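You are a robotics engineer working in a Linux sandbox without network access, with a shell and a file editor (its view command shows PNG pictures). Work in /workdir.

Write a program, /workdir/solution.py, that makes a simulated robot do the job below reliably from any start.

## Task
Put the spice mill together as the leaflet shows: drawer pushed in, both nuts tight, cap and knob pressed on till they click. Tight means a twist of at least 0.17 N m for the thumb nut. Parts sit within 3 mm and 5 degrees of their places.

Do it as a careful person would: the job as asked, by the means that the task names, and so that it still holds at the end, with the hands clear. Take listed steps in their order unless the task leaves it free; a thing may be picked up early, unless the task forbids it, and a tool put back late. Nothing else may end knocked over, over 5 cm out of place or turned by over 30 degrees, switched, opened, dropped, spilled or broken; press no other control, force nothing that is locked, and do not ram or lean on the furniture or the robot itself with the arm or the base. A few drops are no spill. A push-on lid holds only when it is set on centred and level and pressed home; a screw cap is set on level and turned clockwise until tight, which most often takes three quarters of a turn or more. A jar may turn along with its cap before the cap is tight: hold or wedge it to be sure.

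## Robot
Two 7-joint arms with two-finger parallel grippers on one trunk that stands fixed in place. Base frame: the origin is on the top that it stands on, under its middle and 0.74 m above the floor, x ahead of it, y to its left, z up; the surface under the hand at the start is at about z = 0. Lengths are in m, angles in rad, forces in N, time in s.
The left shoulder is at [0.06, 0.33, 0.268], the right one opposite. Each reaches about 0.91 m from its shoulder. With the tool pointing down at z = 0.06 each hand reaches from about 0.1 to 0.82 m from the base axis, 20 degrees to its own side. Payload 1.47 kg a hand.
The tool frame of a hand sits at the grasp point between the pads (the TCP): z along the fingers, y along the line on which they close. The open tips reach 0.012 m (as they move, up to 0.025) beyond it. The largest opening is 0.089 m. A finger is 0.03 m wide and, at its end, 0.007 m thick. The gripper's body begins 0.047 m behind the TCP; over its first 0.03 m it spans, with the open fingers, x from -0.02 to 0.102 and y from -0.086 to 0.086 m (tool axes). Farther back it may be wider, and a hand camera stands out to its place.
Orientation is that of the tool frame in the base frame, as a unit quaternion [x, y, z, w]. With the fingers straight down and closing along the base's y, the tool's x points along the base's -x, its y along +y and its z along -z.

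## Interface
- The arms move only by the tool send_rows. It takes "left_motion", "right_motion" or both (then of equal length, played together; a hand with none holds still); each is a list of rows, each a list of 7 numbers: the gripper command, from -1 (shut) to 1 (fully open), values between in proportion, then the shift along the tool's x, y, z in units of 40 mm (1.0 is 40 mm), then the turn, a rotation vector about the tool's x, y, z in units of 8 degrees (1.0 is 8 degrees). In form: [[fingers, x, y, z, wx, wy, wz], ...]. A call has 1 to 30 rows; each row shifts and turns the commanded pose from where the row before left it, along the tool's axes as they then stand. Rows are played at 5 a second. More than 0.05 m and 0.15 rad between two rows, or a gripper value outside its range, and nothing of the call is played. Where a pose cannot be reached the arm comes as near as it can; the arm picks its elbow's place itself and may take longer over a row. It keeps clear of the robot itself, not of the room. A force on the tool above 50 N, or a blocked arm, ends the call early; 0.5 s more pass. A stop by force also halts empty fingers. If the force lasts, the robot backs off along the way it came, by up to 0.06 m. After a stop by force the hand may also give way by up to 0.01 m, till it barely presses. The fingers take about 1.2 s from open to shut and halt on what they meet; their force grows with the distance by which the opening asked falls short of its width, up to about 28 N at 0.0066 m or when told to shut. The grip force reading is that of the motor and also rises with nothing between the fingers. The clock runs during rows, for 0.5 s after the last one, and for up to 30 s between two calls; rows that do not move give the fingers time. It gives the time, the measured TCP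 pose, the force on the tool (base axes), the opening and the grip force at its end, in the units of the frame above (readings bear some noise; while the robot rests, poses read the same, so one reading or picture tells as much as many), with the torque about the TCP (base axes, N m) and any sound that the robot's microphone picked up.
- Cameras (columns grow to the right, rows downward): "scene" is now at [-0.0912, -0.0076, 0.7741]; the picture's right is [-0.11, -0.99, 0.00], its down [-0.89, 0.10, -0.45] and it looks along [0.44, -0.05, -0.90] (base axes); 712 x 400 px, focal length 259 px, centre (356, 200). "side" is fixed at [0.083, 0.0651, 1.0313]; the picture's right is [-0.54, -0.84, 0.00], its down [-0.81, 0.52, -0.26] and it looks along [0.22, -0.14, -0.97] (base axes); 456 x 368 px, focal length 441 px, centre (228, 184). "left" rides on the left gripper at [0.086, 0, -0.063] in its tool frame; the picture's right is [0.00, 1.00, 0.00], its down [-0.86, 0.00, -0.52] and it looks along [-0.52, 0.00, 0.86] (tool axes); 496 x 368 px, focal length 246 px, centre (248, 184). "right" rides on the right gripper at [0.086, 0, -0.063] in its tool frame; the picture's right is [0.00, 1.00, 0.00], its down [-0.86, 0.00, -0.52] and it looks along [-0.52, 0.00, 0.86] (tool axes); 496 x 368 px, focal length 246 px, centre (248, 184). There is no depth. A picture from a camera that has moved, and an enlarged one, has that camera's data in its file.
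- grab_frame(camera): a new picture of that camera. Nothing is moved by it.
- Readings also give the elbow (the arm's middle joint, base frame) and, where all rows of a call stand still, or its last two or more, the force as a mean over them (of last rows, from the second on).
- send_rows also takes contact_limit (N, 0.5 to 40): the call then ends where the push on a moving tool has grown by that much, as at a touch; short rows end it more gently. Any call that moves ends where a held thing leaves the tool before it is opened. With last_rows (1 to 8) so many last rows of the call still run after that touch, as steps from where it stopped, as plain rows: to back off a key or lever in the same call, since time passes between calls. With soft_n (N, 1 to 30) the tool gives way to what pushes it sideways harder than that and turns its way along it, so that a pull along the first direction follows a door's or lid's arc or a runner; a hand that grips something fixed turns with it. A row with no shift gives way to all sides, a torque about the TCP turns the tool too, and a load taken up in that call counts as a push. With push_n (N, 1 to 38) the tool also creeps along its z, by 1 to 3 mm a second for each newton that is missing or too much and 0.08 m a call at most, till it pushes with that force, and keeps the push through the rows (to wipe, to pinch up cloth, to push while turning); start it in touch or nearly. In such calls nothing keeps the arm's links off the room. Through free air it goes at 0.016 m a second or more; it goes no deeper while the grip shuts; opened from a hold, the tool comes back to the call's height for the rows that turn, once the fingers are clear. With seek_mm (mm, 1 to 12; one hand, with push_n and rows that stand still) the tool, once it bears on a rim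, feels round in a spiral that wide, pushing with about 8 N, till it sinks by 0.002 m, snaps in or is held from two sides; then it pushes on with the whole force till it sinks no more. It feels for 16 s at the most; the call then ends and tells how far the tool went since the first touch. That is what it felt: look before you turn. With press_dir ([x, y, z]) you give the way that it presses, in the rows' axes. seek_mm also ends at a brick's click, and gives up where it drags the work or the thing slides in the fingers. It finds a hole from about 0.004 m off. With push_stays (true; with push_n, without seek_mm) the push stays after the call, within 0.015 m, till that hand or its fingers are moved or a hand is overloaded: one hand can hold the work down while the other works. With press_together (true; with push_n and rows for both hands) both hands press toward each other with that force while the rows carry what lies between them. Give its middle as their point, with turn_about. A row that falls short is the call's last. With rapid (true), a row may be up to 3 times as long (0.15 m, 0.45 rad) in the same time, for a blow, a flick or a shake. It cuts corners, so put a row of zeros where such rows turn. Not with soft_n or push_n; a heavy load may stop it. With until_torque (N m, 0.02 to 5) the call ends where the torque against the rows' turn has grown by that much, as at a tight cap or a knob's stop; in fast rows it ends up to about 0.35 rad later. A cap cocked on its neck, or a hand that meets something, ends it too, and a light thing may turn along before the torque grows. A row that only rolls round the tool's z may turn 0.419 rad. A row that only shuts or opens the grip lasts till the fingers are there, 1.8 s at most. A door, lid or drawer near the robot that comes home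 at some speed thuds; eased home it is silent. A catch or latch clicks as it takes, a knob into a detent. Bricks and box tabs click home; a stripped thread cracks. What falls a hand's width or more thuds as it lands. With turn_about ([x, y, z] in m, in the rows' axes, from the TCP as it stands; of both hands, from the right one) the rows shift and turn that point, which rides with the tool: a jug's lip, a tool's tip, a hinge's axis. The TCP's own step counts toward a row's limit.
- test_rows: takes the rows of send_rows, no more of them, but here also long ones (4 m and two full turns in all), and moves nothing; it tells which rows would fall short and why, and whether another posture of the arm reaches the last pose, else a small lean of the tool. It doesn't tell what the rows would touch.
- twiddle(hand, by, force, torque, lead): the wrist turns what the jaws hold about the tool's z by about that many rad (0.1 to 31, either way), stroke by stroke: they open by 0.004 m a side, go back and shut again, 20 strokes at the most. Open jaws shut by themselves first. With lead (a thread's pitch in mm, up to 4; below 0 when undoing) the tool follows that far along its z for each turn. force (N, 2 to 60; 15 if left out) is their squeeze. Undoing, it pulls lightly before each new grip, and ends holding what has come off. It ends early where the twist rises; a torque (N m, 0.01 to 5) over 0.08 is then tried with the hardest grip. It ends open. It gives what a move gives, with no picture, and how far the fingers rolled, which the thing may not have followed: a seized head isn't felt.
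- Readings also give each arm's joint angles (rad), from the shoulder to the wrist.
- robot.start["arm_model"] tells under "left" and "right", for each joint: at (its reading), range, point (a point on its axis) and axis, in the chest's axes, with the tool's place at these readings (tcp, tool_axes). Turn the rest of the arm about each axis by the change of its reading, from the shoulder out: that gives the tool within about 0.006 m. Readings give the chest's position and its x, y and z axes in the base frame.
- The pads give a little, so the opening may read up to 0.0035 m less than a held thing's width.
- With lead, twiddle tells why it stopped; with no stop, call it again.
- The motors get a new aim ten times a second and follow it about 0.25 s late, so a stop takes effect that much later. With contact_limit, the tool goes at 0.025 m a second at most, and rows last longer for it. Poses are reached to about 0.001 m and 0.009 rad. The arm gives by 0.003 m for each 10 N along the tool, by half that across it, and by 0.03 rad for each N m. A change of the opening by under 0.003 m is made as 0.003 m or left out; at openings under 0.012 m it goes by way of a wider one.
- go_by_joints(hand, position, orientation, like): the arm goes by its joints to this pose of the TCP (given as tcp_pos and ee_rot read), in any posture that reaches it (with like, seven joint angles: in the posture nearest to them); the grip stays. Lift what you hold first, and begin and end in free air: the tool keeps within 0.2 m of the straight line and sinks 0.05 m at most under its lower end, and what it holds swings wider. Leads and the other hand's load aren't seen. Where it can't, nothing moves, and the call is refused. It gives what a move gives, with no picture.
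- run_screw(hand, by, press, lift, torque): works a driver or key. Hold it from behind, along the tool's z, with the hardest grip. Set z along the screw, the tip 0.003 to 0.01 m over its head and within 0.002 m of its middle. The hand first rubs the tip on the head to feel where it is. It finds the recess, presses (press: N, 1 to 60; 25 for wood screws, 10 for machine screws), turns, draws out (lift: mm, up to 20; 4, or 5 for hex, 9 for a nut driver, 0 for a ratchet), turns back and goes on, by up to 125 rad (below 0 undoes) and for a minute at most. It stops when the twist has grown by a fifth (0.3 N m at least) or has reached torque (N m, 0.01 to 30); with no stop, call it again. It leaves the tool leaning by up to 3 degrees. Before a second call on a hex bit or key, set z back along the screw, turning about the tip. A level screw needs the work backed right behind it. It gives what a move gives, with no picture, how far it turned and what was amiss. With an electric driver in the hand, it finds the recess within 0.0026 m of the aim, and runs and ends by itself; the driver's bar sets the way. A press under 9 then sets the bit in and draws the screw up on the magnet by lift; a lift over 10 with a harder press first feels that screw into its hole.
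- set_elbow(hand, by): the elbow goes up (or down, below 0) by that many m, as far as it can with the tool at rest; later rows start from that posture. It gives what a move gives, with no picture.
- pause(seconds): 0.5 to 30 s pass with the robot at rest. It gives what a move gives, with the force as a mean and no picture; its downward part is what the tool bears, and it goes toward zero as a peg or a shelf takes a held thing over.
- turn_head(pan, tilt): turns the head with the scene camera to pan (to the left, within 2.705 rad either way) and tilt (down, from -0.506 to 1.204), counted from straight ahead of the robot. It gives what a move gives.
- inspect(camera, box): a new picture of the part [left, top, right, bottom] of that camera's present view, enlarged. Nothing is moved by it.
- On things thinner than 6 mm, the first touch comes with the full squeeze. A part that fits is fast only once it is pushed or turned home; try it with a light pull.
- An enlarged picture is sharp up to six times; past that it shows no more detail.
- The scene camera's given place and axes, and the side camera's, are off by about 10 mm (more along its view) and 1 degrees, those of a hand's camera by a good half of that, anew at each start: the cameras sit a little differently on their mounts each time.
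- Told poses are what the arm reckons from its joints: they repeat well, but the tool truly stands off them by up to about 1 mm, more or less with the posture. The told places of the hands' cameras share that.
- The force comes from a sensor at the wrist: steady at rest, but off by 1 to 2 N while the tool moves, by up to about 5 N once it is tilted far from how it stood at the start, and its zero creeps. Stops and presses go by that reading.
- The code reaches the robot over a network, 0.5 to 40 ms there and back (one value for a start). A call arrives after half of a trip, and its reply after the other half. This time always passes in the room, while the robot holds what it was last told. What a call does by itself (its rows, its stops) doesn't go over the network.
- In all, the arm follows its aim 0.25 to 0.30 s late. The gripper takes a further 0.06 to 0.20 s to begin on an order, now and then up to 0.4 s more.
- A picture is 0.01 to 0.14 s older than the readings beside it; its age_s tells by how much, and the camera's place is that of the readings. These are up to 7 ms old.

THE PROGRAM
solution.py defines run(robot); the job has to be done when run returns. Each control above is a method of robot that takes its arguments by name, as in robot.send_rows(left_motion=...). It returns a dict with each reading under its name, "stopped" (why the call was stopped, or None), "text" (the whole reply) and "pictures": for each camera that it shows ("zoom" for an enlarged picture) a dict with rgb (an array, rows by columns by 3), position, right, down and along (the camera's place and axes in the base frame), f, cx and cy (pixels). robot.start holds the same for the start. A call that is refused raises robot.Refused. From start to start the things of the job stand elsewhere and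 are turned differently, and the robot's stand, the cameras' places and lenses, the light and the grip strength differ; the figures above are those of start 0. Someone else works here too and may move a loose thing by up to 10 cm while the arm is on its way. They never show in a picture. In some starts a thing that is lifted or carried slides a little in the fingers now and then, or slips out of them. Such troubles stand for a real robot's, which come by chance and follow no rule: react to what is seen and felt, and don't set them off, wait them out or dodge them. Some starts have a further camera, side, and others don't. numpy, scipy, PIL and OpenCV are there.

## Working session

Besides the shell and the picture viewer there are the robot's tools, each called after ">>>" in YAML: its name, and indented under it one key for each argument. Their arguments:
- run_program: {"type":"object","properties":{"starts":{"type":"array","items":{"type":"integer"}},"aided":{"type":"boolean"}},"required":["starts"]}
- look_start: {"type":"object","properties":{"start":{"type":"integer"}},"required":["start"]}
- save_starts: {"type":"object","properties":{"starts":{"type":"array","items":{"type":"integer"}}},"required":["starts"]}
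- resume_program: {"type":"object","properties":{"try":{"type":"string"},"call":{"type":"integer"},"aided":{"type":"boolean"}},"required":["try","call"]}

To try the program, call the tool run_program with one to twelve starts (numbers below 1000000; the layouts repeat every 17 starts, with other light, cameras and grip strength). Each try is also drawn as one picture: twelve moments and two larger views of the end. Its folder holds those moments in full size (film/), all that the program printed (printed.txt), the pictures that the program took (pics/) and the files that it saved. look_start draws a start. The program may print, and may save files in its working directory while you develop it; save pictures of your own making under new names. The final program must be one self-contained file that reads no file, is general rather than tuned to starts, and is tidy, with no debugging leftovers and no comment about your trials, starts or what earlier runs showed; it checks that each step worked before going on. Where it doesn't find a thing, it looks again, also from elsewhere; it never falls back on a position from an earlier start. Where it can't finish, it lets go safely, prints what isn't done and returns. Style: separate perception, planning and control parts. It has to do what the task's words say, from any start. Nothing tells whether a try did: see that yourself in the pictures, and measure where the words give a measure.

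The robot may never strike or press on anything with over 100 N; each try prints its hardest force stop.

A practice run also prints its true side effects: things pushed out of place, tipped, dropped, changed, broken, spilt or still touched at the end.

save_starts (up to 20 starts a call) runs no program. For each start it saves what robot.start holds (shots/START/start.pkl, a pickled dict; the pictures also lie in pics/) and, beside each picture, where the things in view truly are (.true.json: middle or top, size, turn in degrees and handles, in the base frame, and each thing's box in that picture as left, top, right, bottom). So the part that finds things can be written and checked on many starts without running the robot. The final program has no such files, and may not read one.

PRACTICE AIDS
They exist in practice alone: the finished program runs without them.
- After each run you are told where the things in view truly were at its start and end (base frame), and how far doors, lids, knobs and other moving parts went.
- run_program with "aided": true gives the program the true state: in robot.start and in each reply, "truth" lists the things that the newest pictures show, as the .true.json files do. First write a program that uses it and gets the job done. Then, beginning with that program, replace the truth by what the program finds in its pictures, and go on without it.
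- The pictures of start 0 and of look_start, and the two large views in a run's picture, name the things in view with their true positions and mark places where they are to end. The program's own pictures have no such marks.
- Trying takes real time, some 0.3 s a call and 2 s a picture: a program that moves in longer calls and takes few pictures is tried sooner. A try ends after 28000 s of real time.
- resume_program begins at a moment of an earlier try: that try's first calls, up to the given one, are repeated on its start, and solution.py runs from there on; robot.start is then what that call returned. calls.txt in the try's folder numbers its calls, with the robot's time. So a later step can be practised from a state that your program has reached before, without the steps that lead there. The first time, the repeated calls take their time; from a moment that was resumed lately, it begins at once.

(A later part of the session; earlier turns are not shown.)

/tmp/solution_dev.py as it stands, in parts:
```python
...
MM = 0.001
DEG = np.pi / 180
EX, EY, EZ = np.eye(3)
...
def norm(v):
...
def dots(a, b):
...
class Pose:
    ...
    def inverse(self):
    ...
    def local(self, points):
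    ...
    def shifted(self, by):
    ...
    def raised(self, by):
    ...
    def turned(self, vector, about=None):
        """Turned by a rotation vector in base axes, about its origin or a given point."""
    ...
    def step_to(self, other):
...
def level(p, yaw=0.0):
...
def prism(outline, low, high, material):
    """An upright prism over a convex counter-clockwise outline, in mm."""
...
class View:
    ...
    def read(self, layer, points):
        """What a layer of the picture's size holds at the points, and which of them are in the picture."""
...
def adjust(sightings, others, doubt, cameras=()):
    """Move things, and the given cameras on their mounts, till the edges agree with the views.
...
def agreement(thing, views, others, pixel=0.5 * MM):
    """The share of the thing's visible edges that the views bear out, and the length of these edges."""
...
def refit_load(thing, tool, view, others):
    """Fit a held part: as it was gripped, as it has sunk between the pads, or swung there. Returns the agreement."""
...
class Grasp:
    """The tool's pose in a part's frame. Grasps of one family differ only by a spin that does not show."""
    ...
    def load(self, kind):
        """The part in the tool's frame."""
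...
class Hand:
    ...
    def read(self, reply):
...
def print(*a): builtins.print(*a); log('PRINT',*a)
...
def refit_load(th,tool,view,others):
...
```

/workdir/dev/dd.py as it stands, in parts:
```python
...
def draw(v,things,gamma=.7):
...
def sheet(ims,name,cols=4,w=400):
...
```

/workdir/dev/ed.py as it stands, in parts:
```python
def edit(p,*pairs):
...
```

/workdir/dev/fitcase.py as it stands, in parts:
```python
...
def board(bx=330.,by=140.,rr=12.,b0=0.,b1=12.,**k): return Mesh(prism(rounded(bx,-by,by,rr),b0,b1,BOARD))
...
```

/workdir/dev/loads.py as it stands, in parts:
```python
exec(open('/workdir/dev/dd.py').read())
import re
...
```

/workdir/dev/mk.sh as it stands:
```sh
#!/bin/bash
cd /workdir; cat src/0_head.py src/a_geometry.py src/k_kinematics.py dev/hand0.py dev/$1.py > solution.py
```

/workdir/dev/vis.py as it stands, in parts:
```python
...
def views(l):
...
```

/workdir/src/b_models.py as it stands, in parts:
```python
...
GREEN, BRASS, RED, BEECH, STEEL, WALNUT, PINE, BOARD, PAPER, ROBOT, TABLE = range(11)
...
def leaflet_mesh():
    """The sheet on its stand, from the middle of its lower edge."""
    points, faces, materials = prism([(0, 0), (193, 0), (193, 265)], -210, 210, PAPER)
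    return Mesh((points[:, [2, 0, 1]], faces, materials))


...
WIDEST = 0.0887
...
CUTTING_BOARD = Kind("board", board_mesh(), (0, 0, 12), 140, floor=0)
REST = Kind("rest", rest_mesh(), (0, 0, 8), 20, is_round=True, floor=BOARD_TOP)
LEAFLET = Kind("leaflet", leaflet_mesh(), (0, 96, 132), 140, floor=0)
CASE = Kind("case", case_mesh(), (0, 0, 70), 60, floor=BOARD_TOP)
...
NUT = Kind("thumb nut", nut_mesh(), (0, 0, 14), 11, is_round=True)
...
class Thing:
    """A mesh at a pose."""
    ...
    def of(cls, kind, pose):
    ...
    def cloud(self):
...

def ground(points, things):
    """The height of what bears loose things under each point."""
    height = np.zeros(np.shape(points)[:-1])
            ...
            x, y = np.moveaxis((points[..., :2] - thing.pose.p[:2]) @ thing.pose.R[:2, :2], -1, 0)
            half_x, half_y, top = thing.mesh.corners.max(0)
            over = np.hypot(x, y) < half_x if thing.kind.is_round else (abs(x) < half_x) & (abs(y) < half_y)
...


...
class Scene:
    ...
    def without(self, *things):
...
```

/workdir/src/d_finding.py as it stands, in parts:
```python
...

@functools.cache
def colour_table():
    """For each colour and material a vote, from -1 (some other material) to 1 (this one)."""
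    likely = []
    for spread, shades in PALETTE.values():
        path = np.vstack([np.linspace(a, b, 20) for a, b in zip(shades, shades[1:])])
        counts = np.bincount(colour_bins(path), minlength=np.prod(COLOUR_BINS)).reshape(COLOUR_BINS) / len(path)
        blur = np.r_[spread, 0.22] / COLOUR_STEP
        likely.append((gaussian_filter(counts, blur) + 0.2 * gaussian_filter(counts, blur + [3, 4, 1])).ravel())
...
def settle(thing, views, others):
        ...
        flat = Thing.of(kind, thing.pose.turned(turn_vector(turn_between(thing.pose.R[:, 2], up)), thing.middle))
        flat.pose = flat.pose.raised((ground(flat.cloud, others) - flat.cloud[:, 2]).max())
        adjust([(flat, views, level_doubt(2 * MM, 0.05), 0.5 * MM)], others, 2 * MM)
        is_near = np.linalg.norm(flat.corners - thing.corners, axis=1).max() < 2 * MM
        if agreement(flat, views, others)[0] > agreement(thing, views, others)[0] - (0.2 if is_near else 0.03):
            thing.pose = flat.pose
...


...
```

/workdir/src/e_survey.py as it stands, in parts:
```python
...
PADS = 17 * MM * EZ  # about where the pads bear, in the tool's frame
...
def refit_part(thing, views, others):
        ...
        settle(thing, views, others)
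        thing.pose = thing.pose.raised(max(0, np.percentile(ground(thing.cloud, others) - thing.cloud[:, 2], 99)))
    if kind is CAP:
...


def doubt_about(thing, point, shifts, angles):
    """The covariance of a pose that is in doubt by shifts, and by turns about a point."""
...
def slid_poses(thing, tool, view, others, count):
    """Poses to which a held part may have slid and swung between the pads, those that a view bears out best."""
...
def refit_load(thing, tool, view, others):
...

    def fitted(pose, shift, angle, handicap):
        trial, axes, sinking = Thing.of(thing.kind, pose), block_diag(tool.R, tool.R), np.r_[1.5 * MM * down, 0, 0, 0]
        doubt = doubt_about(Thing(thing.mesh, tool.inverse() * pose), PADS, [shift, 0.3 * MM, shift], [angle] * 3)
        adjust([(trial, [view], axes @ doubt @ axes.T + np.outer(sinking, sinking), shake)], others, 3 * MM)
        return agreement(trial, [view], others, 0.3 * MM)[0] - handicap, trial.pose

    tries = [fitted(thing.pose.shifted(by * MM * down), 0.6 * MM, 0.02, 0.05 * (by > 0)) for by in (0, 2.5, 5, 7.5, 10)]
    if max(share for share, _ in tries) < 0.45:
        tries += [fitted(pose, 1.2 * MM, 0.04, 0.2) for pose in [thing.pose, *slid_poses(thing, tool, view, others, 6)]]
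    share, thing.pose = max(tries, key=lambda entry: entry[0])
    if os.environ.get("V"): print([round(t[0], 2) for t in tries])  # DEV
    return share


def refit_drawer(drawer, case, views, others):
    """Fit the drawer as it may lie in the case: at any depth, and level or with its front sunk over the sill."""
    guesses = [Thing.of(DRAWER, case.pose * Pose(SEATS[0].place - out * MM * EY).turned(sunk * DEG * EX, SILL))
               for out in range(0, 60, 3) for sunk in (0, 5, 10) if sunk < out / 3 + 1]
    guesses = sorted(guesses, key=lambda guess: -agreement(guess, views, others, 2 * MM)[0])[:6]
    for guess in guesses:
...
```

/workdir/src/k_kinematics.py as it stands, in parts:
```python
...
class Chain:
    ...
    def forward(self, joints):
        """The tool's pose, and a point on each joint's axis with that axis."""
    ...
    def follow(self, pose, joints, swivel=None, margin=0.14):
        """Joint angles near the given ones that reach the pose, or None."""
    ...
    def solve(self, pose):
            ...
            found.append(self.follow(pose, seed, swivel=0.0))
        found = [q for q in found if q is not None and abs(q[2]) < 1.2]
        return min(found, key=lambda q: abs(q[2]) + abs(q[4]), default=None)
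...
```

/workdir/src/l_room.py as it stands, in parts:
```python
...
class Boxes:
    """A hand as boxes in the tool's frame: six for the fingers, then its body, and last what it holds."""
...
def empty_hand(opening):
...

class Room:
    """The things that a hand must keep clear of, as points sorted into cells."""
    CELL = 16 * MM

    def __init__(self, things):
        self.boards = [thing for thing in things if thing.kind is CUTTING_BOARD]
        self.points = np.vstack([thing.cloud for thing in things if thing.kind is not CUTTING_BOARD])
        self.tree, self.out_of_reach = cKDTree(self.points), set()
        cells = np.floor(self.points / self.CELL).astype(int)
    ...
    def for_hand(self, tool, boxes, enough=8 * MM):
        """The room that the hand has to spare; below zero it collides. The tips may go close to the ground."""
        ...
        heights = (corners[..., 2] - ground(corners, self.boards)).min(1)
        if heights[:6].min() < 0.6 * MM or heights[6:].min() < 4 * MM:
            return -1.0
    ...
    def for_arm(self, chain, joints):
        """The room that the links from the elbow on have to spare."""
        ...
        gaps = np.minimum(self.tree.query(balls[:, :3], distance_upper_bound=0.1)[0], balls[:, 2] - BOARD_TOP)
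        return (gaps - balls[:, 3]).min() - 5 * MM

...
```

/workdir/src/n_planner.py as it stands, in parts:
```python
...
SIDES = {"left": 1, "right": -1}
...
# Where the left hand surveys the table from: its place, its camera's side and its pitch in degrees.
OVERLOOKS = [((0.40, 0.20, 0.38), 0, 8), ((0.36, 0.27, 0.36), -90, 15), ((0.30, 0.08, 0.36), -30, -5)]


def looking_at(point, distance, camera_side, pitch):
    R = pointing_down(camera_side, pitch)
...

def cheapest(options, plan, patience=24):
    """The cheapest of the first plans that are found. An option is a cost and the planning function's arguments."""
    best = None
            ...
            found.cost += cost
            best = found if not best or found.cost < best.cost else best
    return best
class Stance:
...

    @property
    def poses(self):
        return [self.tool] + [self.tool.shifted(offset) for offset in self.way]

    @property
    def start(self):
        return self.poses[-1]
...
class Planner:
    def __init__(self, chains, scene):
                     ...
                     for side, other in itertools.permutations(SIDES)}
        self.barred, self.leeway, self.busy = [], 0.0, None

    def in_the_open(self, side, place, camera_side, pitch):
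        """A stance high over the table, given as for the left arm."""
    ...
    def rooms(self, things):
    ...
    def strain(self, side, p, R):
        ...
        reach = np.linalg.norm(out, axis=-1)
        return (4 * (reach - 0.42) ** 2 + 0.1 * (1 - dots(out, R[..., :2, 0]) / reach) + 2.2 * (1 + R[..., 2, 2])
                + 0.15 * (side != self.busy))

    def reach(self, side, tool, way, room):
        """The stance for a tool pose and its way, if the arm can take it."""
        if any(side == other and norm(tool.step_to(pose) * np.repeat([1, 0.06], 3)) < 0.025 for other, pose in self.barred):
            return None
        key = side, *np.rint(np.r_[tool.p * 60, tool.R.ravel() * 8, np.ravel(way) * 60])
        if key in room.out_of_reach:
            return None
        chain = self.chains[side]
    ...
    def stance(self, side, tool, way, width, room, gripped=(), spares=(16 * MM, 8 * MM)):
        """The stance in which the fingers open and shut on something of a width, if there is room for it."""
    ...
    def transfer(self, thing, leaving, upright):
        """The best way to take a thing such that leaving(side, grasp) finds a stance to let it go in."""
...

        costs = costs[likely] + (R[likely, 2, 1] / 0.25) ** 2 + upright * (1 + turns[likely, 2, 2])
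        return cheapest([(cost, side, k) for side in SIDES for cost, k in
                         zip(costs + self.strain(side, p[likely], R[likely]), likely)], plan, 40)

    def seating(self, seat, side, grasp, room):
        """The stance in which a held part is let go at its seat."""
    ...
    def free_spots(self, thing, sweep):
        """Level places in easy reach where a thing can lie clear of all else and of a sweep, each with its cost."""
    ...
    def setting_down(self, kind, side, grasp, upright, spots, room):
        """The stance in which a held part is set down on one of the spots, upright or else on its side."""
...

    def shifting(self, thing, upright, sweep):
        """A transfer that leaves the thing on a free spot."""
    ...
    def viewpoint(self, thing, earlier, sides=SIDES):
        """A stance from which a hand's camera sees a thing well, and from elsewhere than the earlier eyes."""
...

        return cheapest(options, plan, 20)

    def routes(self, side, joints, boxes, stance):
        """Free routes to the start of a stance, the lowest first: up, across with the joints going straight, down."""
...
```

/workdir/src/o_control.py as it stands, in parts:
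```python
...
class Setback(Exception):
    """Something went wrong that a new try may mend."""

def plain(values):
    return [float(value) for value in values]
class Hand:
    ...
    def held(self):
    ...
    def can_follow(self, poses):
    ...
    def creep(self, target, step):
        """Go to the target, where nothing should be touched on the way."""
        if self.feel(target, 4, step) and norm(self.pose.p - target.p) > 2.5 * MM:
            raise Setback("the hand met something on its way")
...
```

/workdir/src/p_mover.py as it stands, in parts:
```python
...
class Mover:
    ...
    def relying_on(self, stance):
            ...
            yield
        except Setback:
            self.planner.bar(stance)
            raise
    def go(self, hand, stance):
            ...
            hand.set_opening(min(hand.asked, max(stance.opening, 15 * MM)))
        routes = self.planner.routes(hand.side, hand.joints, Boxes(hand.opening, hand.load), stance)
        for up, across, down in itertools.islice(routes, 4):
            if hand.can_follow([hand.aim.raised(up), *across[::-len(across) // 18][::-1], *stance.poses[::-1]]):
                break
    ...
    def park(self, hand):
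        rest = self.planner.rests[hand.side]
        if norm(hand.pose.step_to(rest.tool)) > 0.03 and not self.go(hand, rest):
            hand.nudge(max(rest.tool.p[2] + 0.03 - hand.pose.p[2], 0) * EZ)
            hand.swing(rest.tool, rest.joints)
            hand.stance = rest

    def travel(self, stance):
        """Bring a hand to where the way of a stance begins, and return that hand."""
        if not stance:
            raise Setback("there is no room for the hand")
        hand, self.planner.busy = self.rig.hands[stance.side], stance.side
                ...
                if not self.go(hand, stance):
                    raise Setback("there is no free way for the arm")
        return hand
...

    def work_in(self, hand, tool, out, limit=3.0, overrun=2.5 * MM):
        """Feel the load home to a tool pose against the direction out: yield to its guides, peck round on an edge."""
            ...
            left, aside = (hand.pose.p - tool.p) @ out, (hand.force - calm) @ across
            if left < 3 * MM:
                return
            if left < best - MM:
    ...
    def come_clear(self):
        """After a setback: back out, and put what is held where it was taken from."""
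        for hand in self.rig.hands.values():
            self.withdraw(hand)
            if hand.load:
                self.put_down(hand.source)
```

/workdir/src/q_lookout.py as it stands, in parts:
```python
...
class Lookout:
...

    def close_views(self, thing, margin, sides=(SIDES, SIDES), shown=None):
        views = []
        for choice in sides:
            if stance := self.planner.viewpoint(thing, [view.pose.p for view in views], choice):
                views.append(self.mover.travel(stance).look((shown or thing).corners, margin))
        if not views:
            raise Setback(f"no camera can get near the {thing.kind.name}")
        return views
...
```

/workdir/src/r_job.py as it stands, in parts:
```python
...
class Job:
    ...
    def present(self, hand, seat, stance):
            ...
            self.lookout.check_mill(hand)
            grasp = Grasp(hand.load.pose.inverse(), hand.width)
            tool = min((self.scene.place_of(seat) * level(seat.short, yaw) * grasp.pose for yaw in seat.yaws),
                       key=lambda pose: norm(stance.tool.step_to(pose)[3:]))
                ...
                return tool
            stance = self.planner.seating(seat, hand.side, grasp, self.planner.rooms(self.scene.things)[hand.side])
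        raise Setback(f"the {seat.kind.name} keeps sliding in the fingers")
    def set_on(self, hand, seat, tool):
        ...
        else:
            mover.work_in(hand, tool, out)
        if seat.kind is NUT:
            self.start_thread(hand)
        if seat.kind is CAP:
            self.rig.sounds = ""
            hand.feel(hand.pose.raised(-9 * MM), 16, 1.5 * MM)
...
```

```bash
cd /workdir && cat > /tmp/e.py <<'E'
import sys; sys.path.insert(0,'/workdir/dev')
from ed import edit
edit('src/b_models.py',
 ('prism([(0, 0), (193, 0), (193, 265)], -210, 210, PAPER)','prism([(0, 2.8), (5.3, 0), (193, 0), (139.4, 265)], -210, 210, PAPER)'),
 ('(0, 96, 132), 140','(0, 70, 132), 140'),
 ('''def ground(points, things):
    """The height of what bears loose things under each point."""''','''def ground(points, things, inset=0.0):
    """The height of what bears loose things under each point; what is within the inset of an edge is not borne."""'''),
 ('half_x, half_y, top = thing.mesh.corners.max(0)','half_x, half_y, top = thing.mesh.corners.max(0) - [inset, inset, 0]'),
)
edit('src/d_finding.py',
 ('flat.pose.raised((ground(flat.cloud, others) - flat.cloud[:, 2]).max())','flat.pose.raised((ground(flat.cloud, others, 2 * MM) - flat.cloud[:, 2]).max())'),
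 ('axis=1).max() < 2 * MM\n        if agreement(flat, views, others)[0] > agreement(thing, views, others)[0] - (0.2 if is_near else 0.03):',
  'axis=1).max() < 3.5 * MM\n        if agreement(flat, views, others)[0] > agreement(thing, views, others)[0] - (0.3 if is_near else 0.03):'),
)
edit('src/e_survey.py',
 ('np.percentile(ground(thing.cloud, others) - thing.cloud[:, 2], 99)','np.percentile(ground(thing.cloud, others, 3 * MM) - thing.cloud[:, 2], 99)'),
 (('    def fitted(pose, shift, angle, handicap):','def refit_drawer'),
'''    def fitted(pose, shift, angle, handicap):
        trial, axes, sinking = Thing.of(thing.kind, pose), block_diag(tool.R, tool.R), np.r_[1.5 * MM * down, 0, 0, 0]
        doubt = doubt_about(Thing(thing.mesh, tool.inverse() * pose), PADS, [shift, 0.6 * MM, shift], [angle] * 3)
        adjust([(trial, [view], axes @ doubt @ axes.T + np.outer(sinking, sinking), shake)], others, 3 * MM)
        share = agreement(trial, [view], others, 0.3 * MM)[0]
        return share - handicap, share, trial.pose

    sunk = [thing.pose.shifted(by * MM * down) for by in (2.5, 5, 7.5, 10)]
    swung = [thing.pose.turned(by * DEG * tool.R[:, 1], tool(PADS)) for by in (-15, -10, -5, 5, 10, 15)]
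    tries = [fitted(thing.pose, 0.6 * MM, 0.02, 0)] + [fitted(pose, 0.6 * MM, 0.02, 0.05) for pose in sunk]
    tries += [fitted(pose, 0.6 * MM, 0.03, 0.1) for pose in swung]
    if max(entry[0] for entry in tries) < 0.45:
        tries += [fitted(pose, 1.2 * MM, 0.04, 0.15) for pose in [thing.pose, *slid_poses(thing, tool, view, others, 6)]]
    _, share, thing.pose = max(tries, key=lambda entry: entry[0])
    if os.environ.get("V"): print([round(t[1], 2) for t in tries])  # DEV
    return share


'''),
)
edit('src/k_kinematics.py',
 ('if q is not None and abs(q[2]) < 1.2]','if q is not None and abs(q[2]) < 1.2 and abs(q[4]) < 2]'),
)
edit('src/l_room.py',
 ('''    """The things that a hand must keep clear of, as points sorted into cells."""
    CELL = 16 * MM
''','''    """The things that a hand must keep clear of, as points sorted into cells."""
    CELL = 16 * MM
    BOUNDS = np.array([0.72, 0.66])  # how far ahead and aside the arms may go: walls may stand round the table
'''),
 ('''        self.points = np.vstack([thing.cloud for thing in things if thing.kind is not CUTTING_BOARD])
''','''        self.points = np.vstack([thing.pose(board_rim()) if thing in self.boards else thing.cloud for thing in things])
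'''),
 ('''        if heights[:6].min() < 0.6 * MM or heights[6:].min() < 4 * MM:''',
  '''        if heights[:6].min() < 0.6 * MM or heights[6:].min() < 4 * MM or (abs(corners[..., :2]) > self.BOUNDS).any():'''),
 ('''        return (gaps - balls[:, 3]).min() - 5 * MM''','''        return (np.minimum(gaps, (self.BOUNDS - abs(balls[:, :2])).min(1)) - balls[:, 3]).min() - 5 * MM'''),
 ('''class Room:''','''@functools.cache
def board_rim():
    """Points along the upper edge of the board."""
    corners = CUTTING_BOARD.mesh.corners[[1, 3, 7, 5, 1]]
    return np.vstack([np.linspace(a, b, int(norm(b - a) / (4 * MM))) for a, b in zip(corners, corners[1:])])


class Room:'''),
)
edit('src/n_planner.py',
 ('''def cheapest(options, plan, patience=24):
    """The cheapest of the first plans that are found. An option is a cost and the planning function's arguments."""''',
  '''def cheapest(options, plan, patience=24, is_sound=bool):
    """The cheapest sound one of the first plans found. An option is a cost and the planning function's arguments."""'''),
 ('best = found if not best or found.cost < best.cost else best','best = found if (not best or found.cost < best.cost) and is_sound(found) else best'),
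 ('''        self.barred, self.leeway, self.busy = [], 0.0, None
''','''        self.hubs = {side: [self.in_the_open(side, place, 0, 0).joints for place in HUBS] for side in SIDES}
        self.barred, self.leeway, self.busy = [], 0.0, None
'''),
 ('''OVERLOOKS = [((0.40, 0.20, 0.38), 0, 8), ((0.36, 0.27, 0.36), -90, 15), ((0.30, 0.08, 0.36), -30, -5)]
''','''OVERLOOKS = [((0.40, 0.20, 0.38), 0, 8), ((0.36, 0.27, 0.36), -90, 15), ((0.30, 0.08, 0.36), -30, -5)]
# Places of the left hand that a route may lead through.
HUBS = [(0.36, 0.14, 0.32), (0.34, -0.08, 0.30), (0.42, 0.34, 0.32)]
'''),
 ('''        return (4 * (reach - 0.42) ** 2 + 0.1 * (1 - dots(out, R[..., :2, 0]) / reach) + 2.2 * (1 + R[..., 2, 2])
                + 0.15 * (side != self.busy))
''','''        return (4 * (reach - 0.42) ** 2 + 6 * np.maximum(reach - 0.64, 0) + 0.1 * (1 - dots(out, R[..., :2, 0]) / reach)
                + 2.2 * (1 + R[..., 2, 2]) + 0.15 * (side != self.busy))

    def is_barred(self, side, tool):
        return any(side == other and norm(tool.step_to(pose) * np.repeat([1, 0.06], 3)) < 0.025
                   for other, pose in self.barred)
'''),
 ('''        if any(side == other and norm(tool.step_to(pose) * np.repeat([1, 0.06], 3)) < 0.025 for other, pose in self.barred):
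            return None
        key = side, *np.rint(np.r_[tool.p * 60, tool.R.ravel() * 8, np.ravel(way) * 60])
        if key in room.out_of_reach:
''','''        key = side, *np.rint(np.r_[tool.p * 60, tool.R.ravel() * 8, np.ravel(way) * 60])
        if key in room.out_of_reach or self.is_barred(side, tool):
'''),
 ('''        costs = costs[likely] + (R''','''        def is_sound(transfer):
            return self.has_route(transfer.take, transfer.grasp.load(thing.kind), [thing])

        costs = costs[likely] + (R'''),
 ('likely)], plan, 40)','likely)], plan, 40, is_sound)'),
 ('''        return cheapest(options, plan, 20)
''','''        return cheapest(options, plan, 20, self.has_route)
'''),
 ('''    def shifting(self, thing, upright, sweep):''','''    def laying_down(self, side, held, grasp):
        """A stance in which a held part is set down in any way on a free spot."""
        spots, room = self.free_spots(held, ()), self.rooms(self.scene.things)[side]
        return (self.setting_down(held.kind, side, grasp, True, spots, room)
                or self.setting_down(held.kind, side, grasp, False, spots, room))

    def shifting(self, thing, upright, sweep):'''),
 (('    def routes(self',None),'''    def routes(self, side, joints, opening, load, stance, ignored=()):
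        """Free routes to the start of a stance: how far up, the poses across, and how far down. Direct ones come first."""
        chain, room = self.chains[side], Room(self.scene.without(*ignored) + self.arms[side])
        boxes = Boxes(opening, load)

        def rising(q):
            heights = {0: q}
            for rise in (0.04, 0.08, 0.14, 0.2):
                tool = chain.forward(heights[0])[0].raised(rise)
                q = chain.follow(tool, q, margin=0.03)
                if q is None or room.for_hand(tool, empty_hand(opening)) < 0 or room.for_arm(chain, q) < 0:
                    break
                heights[rise] = q
            return heights

        def across(a, b):
            steps, tools = int(max(np.abs(b - a)[:4].max() / 0.03, np.abs(b - a).max() / 0.06)) + 2, []
            for k in range(1, steps):
                q = a + (b - a) * k / steps
                tools.append(chain.forward(q)[0])
                needed = min(15 * MM, 2 * MM * (min(k, steps - k) - 1))
                if room.for_hand(tools[-1], boxes, 20 * MM) < needed or room.for_arm(chain, q) < 0:
                    return None
            return tools

        def legs(starts, ends):
            for up, down in sorted(itertools.product(starts, ends), key=sum):
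                if tools := across(starts[up], ends[down]):
                    yield up, tools, down

        here, there = rising(joints), rising(stance.joints)
        for up, tools, down in itertools.islice(legs(here, there), 2):
            yield up, tools + [stance.start.raised(down)], down
        for hub in self.hubs[side]:
            hub = {0: np.r_[hub[:6], (joints[6] + stance.joints[6]) / 2]}
            for up, first, _ in itertools.islice(legs(here, hub), 1):
                for _, second, down in itertools.islice(legs(hub, there), 1):
                    yield up, first + second + [stance.start.raised(down)], down

    def has_route(self, stance, load=None, ignored=()):
        """Whether the arm can get from its rest to a stance."""
        return any(self.routes(stance.side, self.rests[stance.side].joints, stance.opening or WIDEST, load, stance, ignored))
'''),
)
edit('src/o_control.py',
 ('norm(self.pose.p - target.p) > 2.5 * MM:','norm(self.pose.p - target.p) > 4 * MM:'),
)
edit('src/p_mover.py',
 ('''        routes = self.planner.routes(hand.side, hand.joints, Boxes(hand.opening, hand.load), stance)
        for up, across, down in itertools.islice(routes, 4):
''','''        for up, across, down in self.planner.routes(hand.side, hand.joints, hand.opening, hand.load, stance):
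'''),
 (('        if norm(hand.pose.step_to(rest.tool)) > 0.03','    def travel'),
'''        if norm(hand.pose.step_to(rest.tool)) > 0.03 and not self.go(hand, rest):
            rises = np.arange(rest.tool.p[2] + 0.03 - hand.pose.p[2], 0, -0.05)
            hand.nudge(next((rise for rise in rises if hand.can_follow([hand.aim.raised(rise)])), 0) * EZ)
            hand.swing(rest.tool, rest.joints)
        elif np.abs(hand.joints - rest.joints).max() > 1:
            hand.swing(rest.tool, rest.joints)
        hand.stance = rest

'''),
 ('''            if left < 3 * MM:
                return''','''            if left < slack:
                return'''),
 ('def work_in(self, hand, tool, out, limit=3.0, overrun=2.5 * MM):','def work_in(self, hand, tool, out, limit=3.0, overrun=2.5 * MM, slack=3.5 * MM):'),
 ('''        """After a setback: back out, and put what is held where it was taken from."""''','''        """After a setback: back out, and put what is held where it was taken from, or else on a free spot."""'''),
 ('''            if hand.load:
                self.put_down(hand.source)
''','''            if hand.load and self.planner.is_barred(hand.side, hand.source.tool):
                self.put_down(self.planner.laying_down(hand.side, hand.held, hand.grasp) or hand.source)
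            elif hand.load:
                self.put_down(hand.source)
'''),
)
edit('src/o_control.py',
 ('''    @property
    def twist(self):''','''    @property
    def grasp(self):
        return Grasp(self.load.pose.inverse(), self.width)

    @property
    def twist(self):'''),
)
edit('src/q_lookout.py',
 (('        for choice in sides:','        if not views:'),'''        for choice, _ in itertools.product(sides, range(3)):
            pass
'''),
 ('''        for choice, _ in itertools.product(sides, range(3)):
            pass
''','''        for choice in sides:
            if hand := self.hand_at_viewpoint(thing, [view.pose.p for view in views], choice):
                views.append(hand.look((shown or thing).corners, margin))
'''),
 ('''    def close_views(self''','''    def hand_at_viewpoint(self, thing, earlier, sides):
        """Bring a hand to where it sees the thing; a viewpoint that it does not get to is ruled out by the mover."""
        for _ in range(4):
            with contextlib.suppress(NoWay):
                return self.mover.travel(self.planner.viewpoint(thing, earlier, sides))
        return None

    def close_views(self'''),
 ('''            raise Setback(f"no camera can get near the {thing.kind.name}")''','''            raise NoWay(f"no camera can get near the {thing.kind.name}")'''),
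 ('''        except Setback:
            share = 0.0''','''        except NoWay:
            share = 0.0'''),
)
edit('src/o_control.py',
 ('''def plain(values):''','''class NoWay(Setback):
    """An arm cannot get to where it is wanted."""


def plain(values):'''))
edit('src/p_mover.py',
 ('raise Setback("there is no room for the hand")','raise NoWay("there is no room for the hand")'),
 ('raise Setback("there is no free way for the arm")','raise NoWay("there is no free way for the arm")'),
)
edit('src/r_job.py',
 ('            grasp = Grasp(hand.load.pose.inverse(), hand.width)\n',''),
 ('level(seat.short, yaw) * grasp.pose for yaw','level(seat.short, yaw) * hand.grasp.pose for yaw'),
 ('self.planner.seating(seat, hand.side, grasp, ','self.planner.seating(seat, hand.side, hand.grasp, '),
 ('''        else:
            mover.work_in(hand, tool, out)
        if seat.kind is NUT:
            self.start_thread(hand)
''','''        elif seat.kind is NUT:
            mover.work_in(hand, tool, out, slack=6 * MM)
            self.start_thread(hand)
        else:
            mover.work_in(hand, tool, out)
'''),
)
E
python3 /tmp/e.py && python3 dev/build.py tries=4 drift=.9 && python3 dev/loads.py 039_start4 039_start9 039_start8 039_start5 2>&1 | cut -c1-150
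```

```text
2843 lines
_start4 155 drawer prior 2.1 old 0.52 1.4 new 0.52 1.3 [0.  0.9 0.9] tilt 1.2  tilt 1.0/3 0.3s
_start4 287 pindle prior 2.3 old 0.59 2.5 new 0.60 2.4 [-1.6 -0.  -1.8] tilt 0.6  tilt 0.7/9 0.3s
_start4 340 pindle prior 2.1 old 0.61 2.3 new 0.62 2.4 [-1.5 -0.8 -1.7] tilt 1.4  tilt 1.3/10 0.3s
_start4 393 pindle prior 2.5 old 0.63 2.7 new 0.63 2.7 [-1.2 -0.1 -2.4] tilt 2.4  tilt 2.4/11 0.3s
_start4 513 pindle prior 1.7 old 0.79 0.7 new 0.79 0.7 [ 0.6  0.4 -0.1] tilt 0.6  tilt 0.7/0 0.3s
_start4 557 r ring prior 1.3 old 0.78 1.0 new 0.78 1.0 [ 0.2  0.9 -0. ] tilt 0.4  tilt 0.4/0 0.3s
_start4 603 hopper prior 1.4 old 0.72 1.0 new 0.72 1.0 [ 0.9  0.1 -0.3] tilt 0.5  tilt 0.4/0 0.5s
_start4 656 mb nut prior 1.4 old 0.53 1.4 new 0.64 1.4 [ 0.9 -1.1  0.1] tilt 0.7  tilt 0.7/0 0.4s
_start4 768 mb nut prior 0.4 old 0.40 1.2 new 0.55 1.5 [0.9 0.1 1.2] tilt 0.6  tilt 0.2/2 0.3s
_start4 863  wheel prior 2.7 old 0.62 1.4 new 0.65 1.6 [ 0.6 -0.4  1.4] tilt 0.5  tilt 0.5/1 0.4s
_start4 919 crank prior 1.9 old 0.66 2.1 new 0.74 2.1 [0.4 1.2 1.7] tilt 0.5  tilt 0.6/1 0.3s
_start9 186 drawer prior 1.2 old 0.74 0.6 new 0.75 0.7 [-0.5 -0.1 -0.5] tilt 0.0  0.4s
_start9 360 pindle prior 2.0 old 0.64 1.8 new 0.63 1.7 [-1.6 -0.6 -0.3] tilt 0.5  tilt 0.7/0 0.3s
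_start9 404 r ring prior 2.3 old 0.68 1.0 new 0.75 1.1 [ 0.1  0.8 -0.7] tilt 0.8  tilt 0.8/1 0.3s
_start9 512 hopper prior 2.9 old 0.72 1.8 new 0.67 1.8 [-0.7 -0.3  1.6] tilt 0.3  tilt 0.3/0 0.5s
_start9 569 mb nut prior 3.6 old 0.25 1.5 new 0.45 1.6 [-0.5  0.5  1.4] tilt 0.2  1.9s
_start9 694 mb nut prior 2.1 old 0.49 2.0 new 0.50 2.1 [-0.3  0.9  1.9] tilt 0.1  tilt 0.1/2 0.5s
_start9 748 mb nut prior 5.6 old 0.38 5.8 new 0.37 5.8 [-0.2 -1.   5.7] tilt 0.3  tilt 0.4/3 1.1s
_start8 287 drawer prior 3.0 old 0.69 0.5 new 0.77 0.6 [-0.3  0.3 -0.4] tilt 1.9  tilt 2.0/3 0.4s
_start8 364 pindle prior 0.8 old 0.61 0.5 new 0.62 0.5 [-0.5  0.   0.2] tilt 0.3  tilt 0.3/0 0.4s
_start8 407 r ring prior 1.3 old 0.85 1.3 new 0.86 1.4 [-1.2 -0.  -0.6] tilt 0.4  tilt 0.4/0 0.4s
_start8 562 hopper prior 0.6 old 0.70 0.7 new 0.70 0.7 [-0.6  0.1 -0.4] tilt 0.1  0.6s
_start8 627 hopper prior 7.1 old 0.69 1.0 new 0.75 1.1 [-0.9  0.6  0. ] tilt 0.4  tilt 0.4/1 0.4s
_start8 677 mb nut prior 0.5 old 0.47 0.6 new 0.48 0.7 [-0.3 -0.4 -0.5] tilt 0.2  tilt 0.1/1 0.4s
_start8 785 mb nut prior 1.2 old 0.46 1.2 new 0.48 1.3 [ 0.5 -1.1 -0.5] tilt 0.2  0.3s
_start8 938  wheel prior 0.8 old 0.63 0.7 new 0.66 0.7 [-0.   0.1  0.7] tilt 0.4  tilt 0.4/0 0.3s
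_start8 1001 crank prior 0.8 old 0.72 1.2 new 0.77 1.2 [ 0.1 -0.3 -1.2] tilt 0.6  tilt 0.6/1 0.5s
_start8 1045 cap prior 1.9 old 0.55 2.0 new 0.71 2.7 [-0.8 -2.  -1.7] tilt 9.7  tilt 0.2/1 0.3s
_start8 1188 knob prior 2.3 old 0.70 2.2 new 0.75 2.2 [-1.9 -1.2 -0.1] tilt 2.3  tilt 2.4/3 0.3s
_start5 184 drawer prior 1.5 old 0.69 0.4 new 0.71 0.5 [ 0.1 -0.1  0.4] tilt 1.1  tilt 1.2/2 0.4s
_start5 255 pindle prior 2.1 old 0.46 0.5 new 0.65 1.4 [0.5 0.1 1.3] tilt 5.8  tilt 6.4/6 0.4s
_start5 298 r ring prior 0.3 old 0.77 0.7 new 0.79 0.7 [-0.2 -0.1  0.7] tilt 0.6  tilt 0.6/0 0.3s
_start5 348 hopper prior 0.6 old 0.68 0.7 new 0.65 0.9 [ 0.  -0.9  0.2] tilt 0.3  tilt 0.2/0 0.4s
_start5 401 mb nut prior 0.4 old 0.69 0.5 new 0.69 0.5 [0.3 0.2 0.3] tilt 0.2  0.4s
_start5 551 mb nut prior 0.5 old 0.59 0.6 new 0.69 0.4 [0.  0.  0.4] tilt 0.2  0.3s
_start5 645  wheel prior 1.0 old 0.65 0.9 new 0.66 1.0 [ 0.8 -0.5  0.2] tilt 0.5  tilt 0.6/0 0.3s
_start5 701 crank prior 0.8 old 0.85 0.4 new 0.65 0.5 [-0.3  0.1  0.3] tilt 0.7  tilt 0.7/1 0.3s
_start5 744 cap prior 0.8 old 0.88 1.0 new 0.89 1.0 [-0.2 -0.6 -0.8] tilt 0.3  tilt 0.3/0 0.3s
_start5 782 knob prior 0.6 old 0.77 0.8 new 0.79 0.8 [ 0.6  0.6 -0. ] tilt 2.9  tilt 3.1/3 0.4s
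```

```bash
cd /workdir && cat > /tmp/r4.py <<'E'
exec(open('/workdir/dev/dd.py').read())
os.environ['V']='1'
ims=[]
for f in ('039_start4/d0287','039_start4/d0393','039_start8/d1045','039_start5/d0701'):
    th,tool,view,others=load(f'/workdir/runs/{f}_load.pkl'); p0=th.pose
    refit_load(th,tool,view,others); ims.append(draw(view,[th]))
    print(f,(tool.inverse()*p0).step_to(tool.inverse()*th.pose)*np.repeat([1000,1/DEG],3), tool.local(th.pose.p)*1000, (tool.inverse()*th.pose).R[:,2])
sheet(ims,'/tmp/m.png',2,700)
E
python3 /tmp/r4.py; dev/L 039_start4 'put the spindle in' 200 | head -60 | grep -v " mill "
```

```text
[np.float64(0.6), np.float64(0.57), np.float64(0.46), np.float64(0.46), np.float64(0.42), np.float64(0.62), np.float64(0.69), np.float64(0.7), np.float64(0.5), np.float64(0.39), np.float64(0.44)]
039_start4/d0287 [ 0.1  0.1  0.8  0.  -0.7  0.3] [56.8  0.1 39.6] [-1.  -0.  -0.3]
[np.float64(0.63), np.float64(0.47), np.float64(0.46), np.float64(0.46), np.float64(0.48), np.float64(0.61), np.float64(0.71), np.float64(0.7), np.float64(0.53), np.float64(0.45), np.float64(0.42)]
039_start4/d0393 [ 0.1  0.2  0.8 -0.1 -0.7  0.1] [57.1  0.7 41.6] [-1.  -0.  -0.3]
[np.float64(0.58), np.float64(0.51), np.float64(0.38), np.float64(0.36), np.float64(0.35), np.float64(0.66), np.float64(0.71), np.float64(0.71), np.float64(0.61), np.float64(0.63), np.float64(0.55)]
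039_start8/d1045 [-1.6 -0.8  0.9  0.5 -9.7  0.1] [-1.6 -0.8 28.4] [ 0.2  0.  -1. ]
[np.float64(0.65), np.float64(0.64), np.float64(0.21), np.float64(0.25), np.float64(0.25), np.float64(0.35), np.float64(0.33), np.float64(0.41), np.float64(0.41), np.float64(0.37), np.float64(0.33)]
039_start5/d0701 [ 0.1 -0.1 -0.1  0.4  0.5 -0.3] [ 0.1 -0.1 29.4] [-0.  0. -1.]
[199 307] STEP put the spindle in cpu 69
[210 320] examine spindle 0.69 at [456.6 104.6 19.] E[-0.4 0.6 -0.] tilt 101.6/102 yaw 57.0 merit 37 2.1s
[210 320] mounting spindle w10 take(r t27 az149 o26 [475.7 93.1 34.3]) leave(r t75 az166 o22 [358.4 18.4 136.2]) c3.9 4.2s
[220 342] confirm spindle 0.65 at [457.5 104.5 19.1] E[0.5 0.5 0.1] tilt 101.4/102 yaw 57.0 len 312 moved [0.9 -0. 0.1]
[222 348] feel (4, 0.0035) touch off [0.6 0.3 4.9] dF [0.6 0.1 0.4]
[222 348] PRINT Trying to put the spindle in: the hand met something on its way.
[268 387] examine spindle 0.70 at [456.8 104.8 19.] E[-0.2 0.8 -0.] tilt 101.6/102 yaw 57.0 merit 37 1.7s
[268 387] mounting spindle w10 take(l t31 az145 o26 [472.2 102.3 38.5]) leave(l t75 az-164 o22 [355.4 7.4 127.8]) c6.2 1.0s
[275 396] confirm spindle 0.70 at [457. 104.8 19.] E[-0. 0.8 0.] tilt 101.9/102 yaw 57.0 len 311 moved [0.2 0.1 0.]
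[278 403] shut 9.9 57.0
[287 418] load spindle 0.59 at [377.4 14.1 192.1] E[-1.6 0.1 -1.9] tilt 0.7/9 yaw 124.0 moved [0.3 -0.1 0.2] [0.1 -0.8 0.3]
[291 425] feel (3.0,) touch off [-0.6 -0.4 19.2] dF [-0.3 -0.5 0.9]
[294 428] feel (3.0,) touch off [0.5 -0.3 19.4] dF [0.1 0.3 1.]
[297 430] feel (3.0,) touch off [-0.2 -0. 19.5] dF [-0.2 0.1 1.]
[299 432] feel (3.0,) free off [-0.6 0.6 -0.8] dF [0.2 0.1 -0.1]
[300 433] feel (3.0,) touch off [-0.5 0.7 19.4] dF [-0.3 -0.1 1.6]
[303 436] feel (3.0,) touch off [0.1 -0.2 18.9] dF [0.1 0. 1.1]
[306 439] feel (3.0,) touch off [0.2 -0.4 19.2] dF [-0.4 0.1 1.2]
[309 442] feel (3.0,) touch off [-0. -0.1 19.5] dF [-0.1 -0.1 1.3]
[312 445] feel (3.0,) touch off [0.1 -0.3 19.4] dF [0.1 0. 0.9]
[315 448] feel (3.0,) touch off [-0.3 0.1 19.1] dF [-0.2 -0.6 1.1]
[318 451] feel (3.0,) touch off [0.4 0.5 18.7] dF [-0.4 0.3 1.]
[321 454] feel (3.0,) touch off [-0.2 0.1 18.9] dF [-0.3 -0.1 1.2]
[324 456] feel (3.0,) touch off [0.2 0.4 20.] dF [-0.2 0.5 1.2]
[327 459] feel (3.0,) touch off [-0.1 -0.2 19.9] dF [0. 0. 0.9]
[330 462] feel (3.0,) touch off [-0. -0.2 19.6] dF [-0.1 0.2 0.9]
[333 465] feel (3.0,) touch off [0.4 -0.4 19.4] dF [-0.2 -0.5 1.2]
[340 470] load spindle 0.61 at [377.5 14.2 191.4] E[-1.5 -0.8 -1.6] tilt 1.3/10 yaw 123.0 moved [0.5 0. 0.3] [-0. -1. 0.3]
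[344 477] feel (3.0,) touch off [-0. 0.2 18.5] dF [0.1 -0.4 1.2]
[347 480] feel (3.0,) touch off [0.1 -0.1 18.6] dF [-0.1 0.4 1.3]
[350 482] feel (3.0,) touch off [-0.2 0. 19.2] dF [0.3 0.1 1.5]
[352 484] feel (3.0,) free off [0.9 0.5 0.2] dF [-0.1 0.2 -0.3]
[353 485] feel (3.0,) touch off [0.3 0.3 18.8] dF [0. -0.6 1.1]
[356 488] feel (3.0,) touch off [0. -0.6 18.5] dF [-0.2 0.2 1.5]
[359 491] feel (3.0,) touch off [-0.1 0.5 18.4] dF [-0.2 0.3 1.4]
[362 494] feel (3.0,) touch off [0. 0.1 18.8] dF [0.3 -0.1 1.8]
[365 497] feel (3.0,) touch off [0.4 -0.5 18.7] dF [-0.1 0. 1.2]
[367 498] feel (3.0,) free off [-1. 0.5 0.2] dF [-0.4 0.6 0.4]
[368 500] feel (3.0,) touch off [-1.3 -0.2 18.] dF [-0.1 -0.4 1.1]
[371 502] feel (3.0,) touch off [0.4 0.6 18.5] dF [-0.5 0.1 1.7]
[373 504] feel (3.0,) free off [-0.2 -0.4 -0.9] dF [0.1 0. -0.1]
[374 505] feel (3.0,) touch off [-0.5 -0.5 18.3] dF [0.1 0.2 1.7]
[377 508] feel (3.0,) touch off [0.2 0. 19.3] dF [-0.5 0.3 1.7]
[380 511] feel (3.0,) touch off [0.2 0.5 19.2] dF [-0.5 0.4 1.2]
[383 514] feel (3.0,) touch off [0. 0.2 19.] dF [-0.5 0.4 1.]
[385 515] feel (3.0,) free off [0.8 -0.9 -0.6] dF [-0.1 0.1 0.]
[386 516] feel (3.0,) touch off [-0.2 -0.9 18.8] dF [-0.3 -0.2 0.8]
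[393 522] load spindle 0.63 at [377.8 13.8 191.6] E[-1.2 -0.2 -2.4] tilt 2.4/11 yaw 122.0 moved [0.3 0.1 0.2] [-0.1 -0.7 0.1]
[397 528] feel (3.0,) touch off [0.5 -0.3 18.3] dF [0.3 0. 1.7]
[400 531] feel (3.0,) touch off [-0.5 -0.3 18.] dF [-0.6 0. 1.5]
[403 534] feel (3.0,) touch off [-0.1 0.6 18.9] dF [-0.1 -0.4 1.8]
[406 537] feel (3.0,) touch off [-0.1 -0.7 18.2] dF [0. 0.1 1.2]
[409 540] feel (3.0,) touch off [0.4 0.6 18.6] dF [-0.1 0.1 1.5]
[412 542] feel (3.0,) touch off [-0.7 -0.5 18.3] dF [-0.7 0.3 1.5]
[415 545] feel (3.0,) touch off [0.6 0.1 18.6] dF [-0.3 0. 1.]
[418 548] feel (3.0,) touch off [-0.1 -0. 18.6] dF [0.4 -0.1 1.1]
[421 551] feel (3.0,) touch off [-0. -0.1 18.4] dF [-0.1 -0.4 0.9]
[424 554] feel (3.0,) touch off [-0.4 0.1 17.7] dF [-0.7 0.2 1.6]
[427 557] feel (3.0,) touch off [-0.2 0.1 18.3] dF [-0.2 -0.1 1.2]
```

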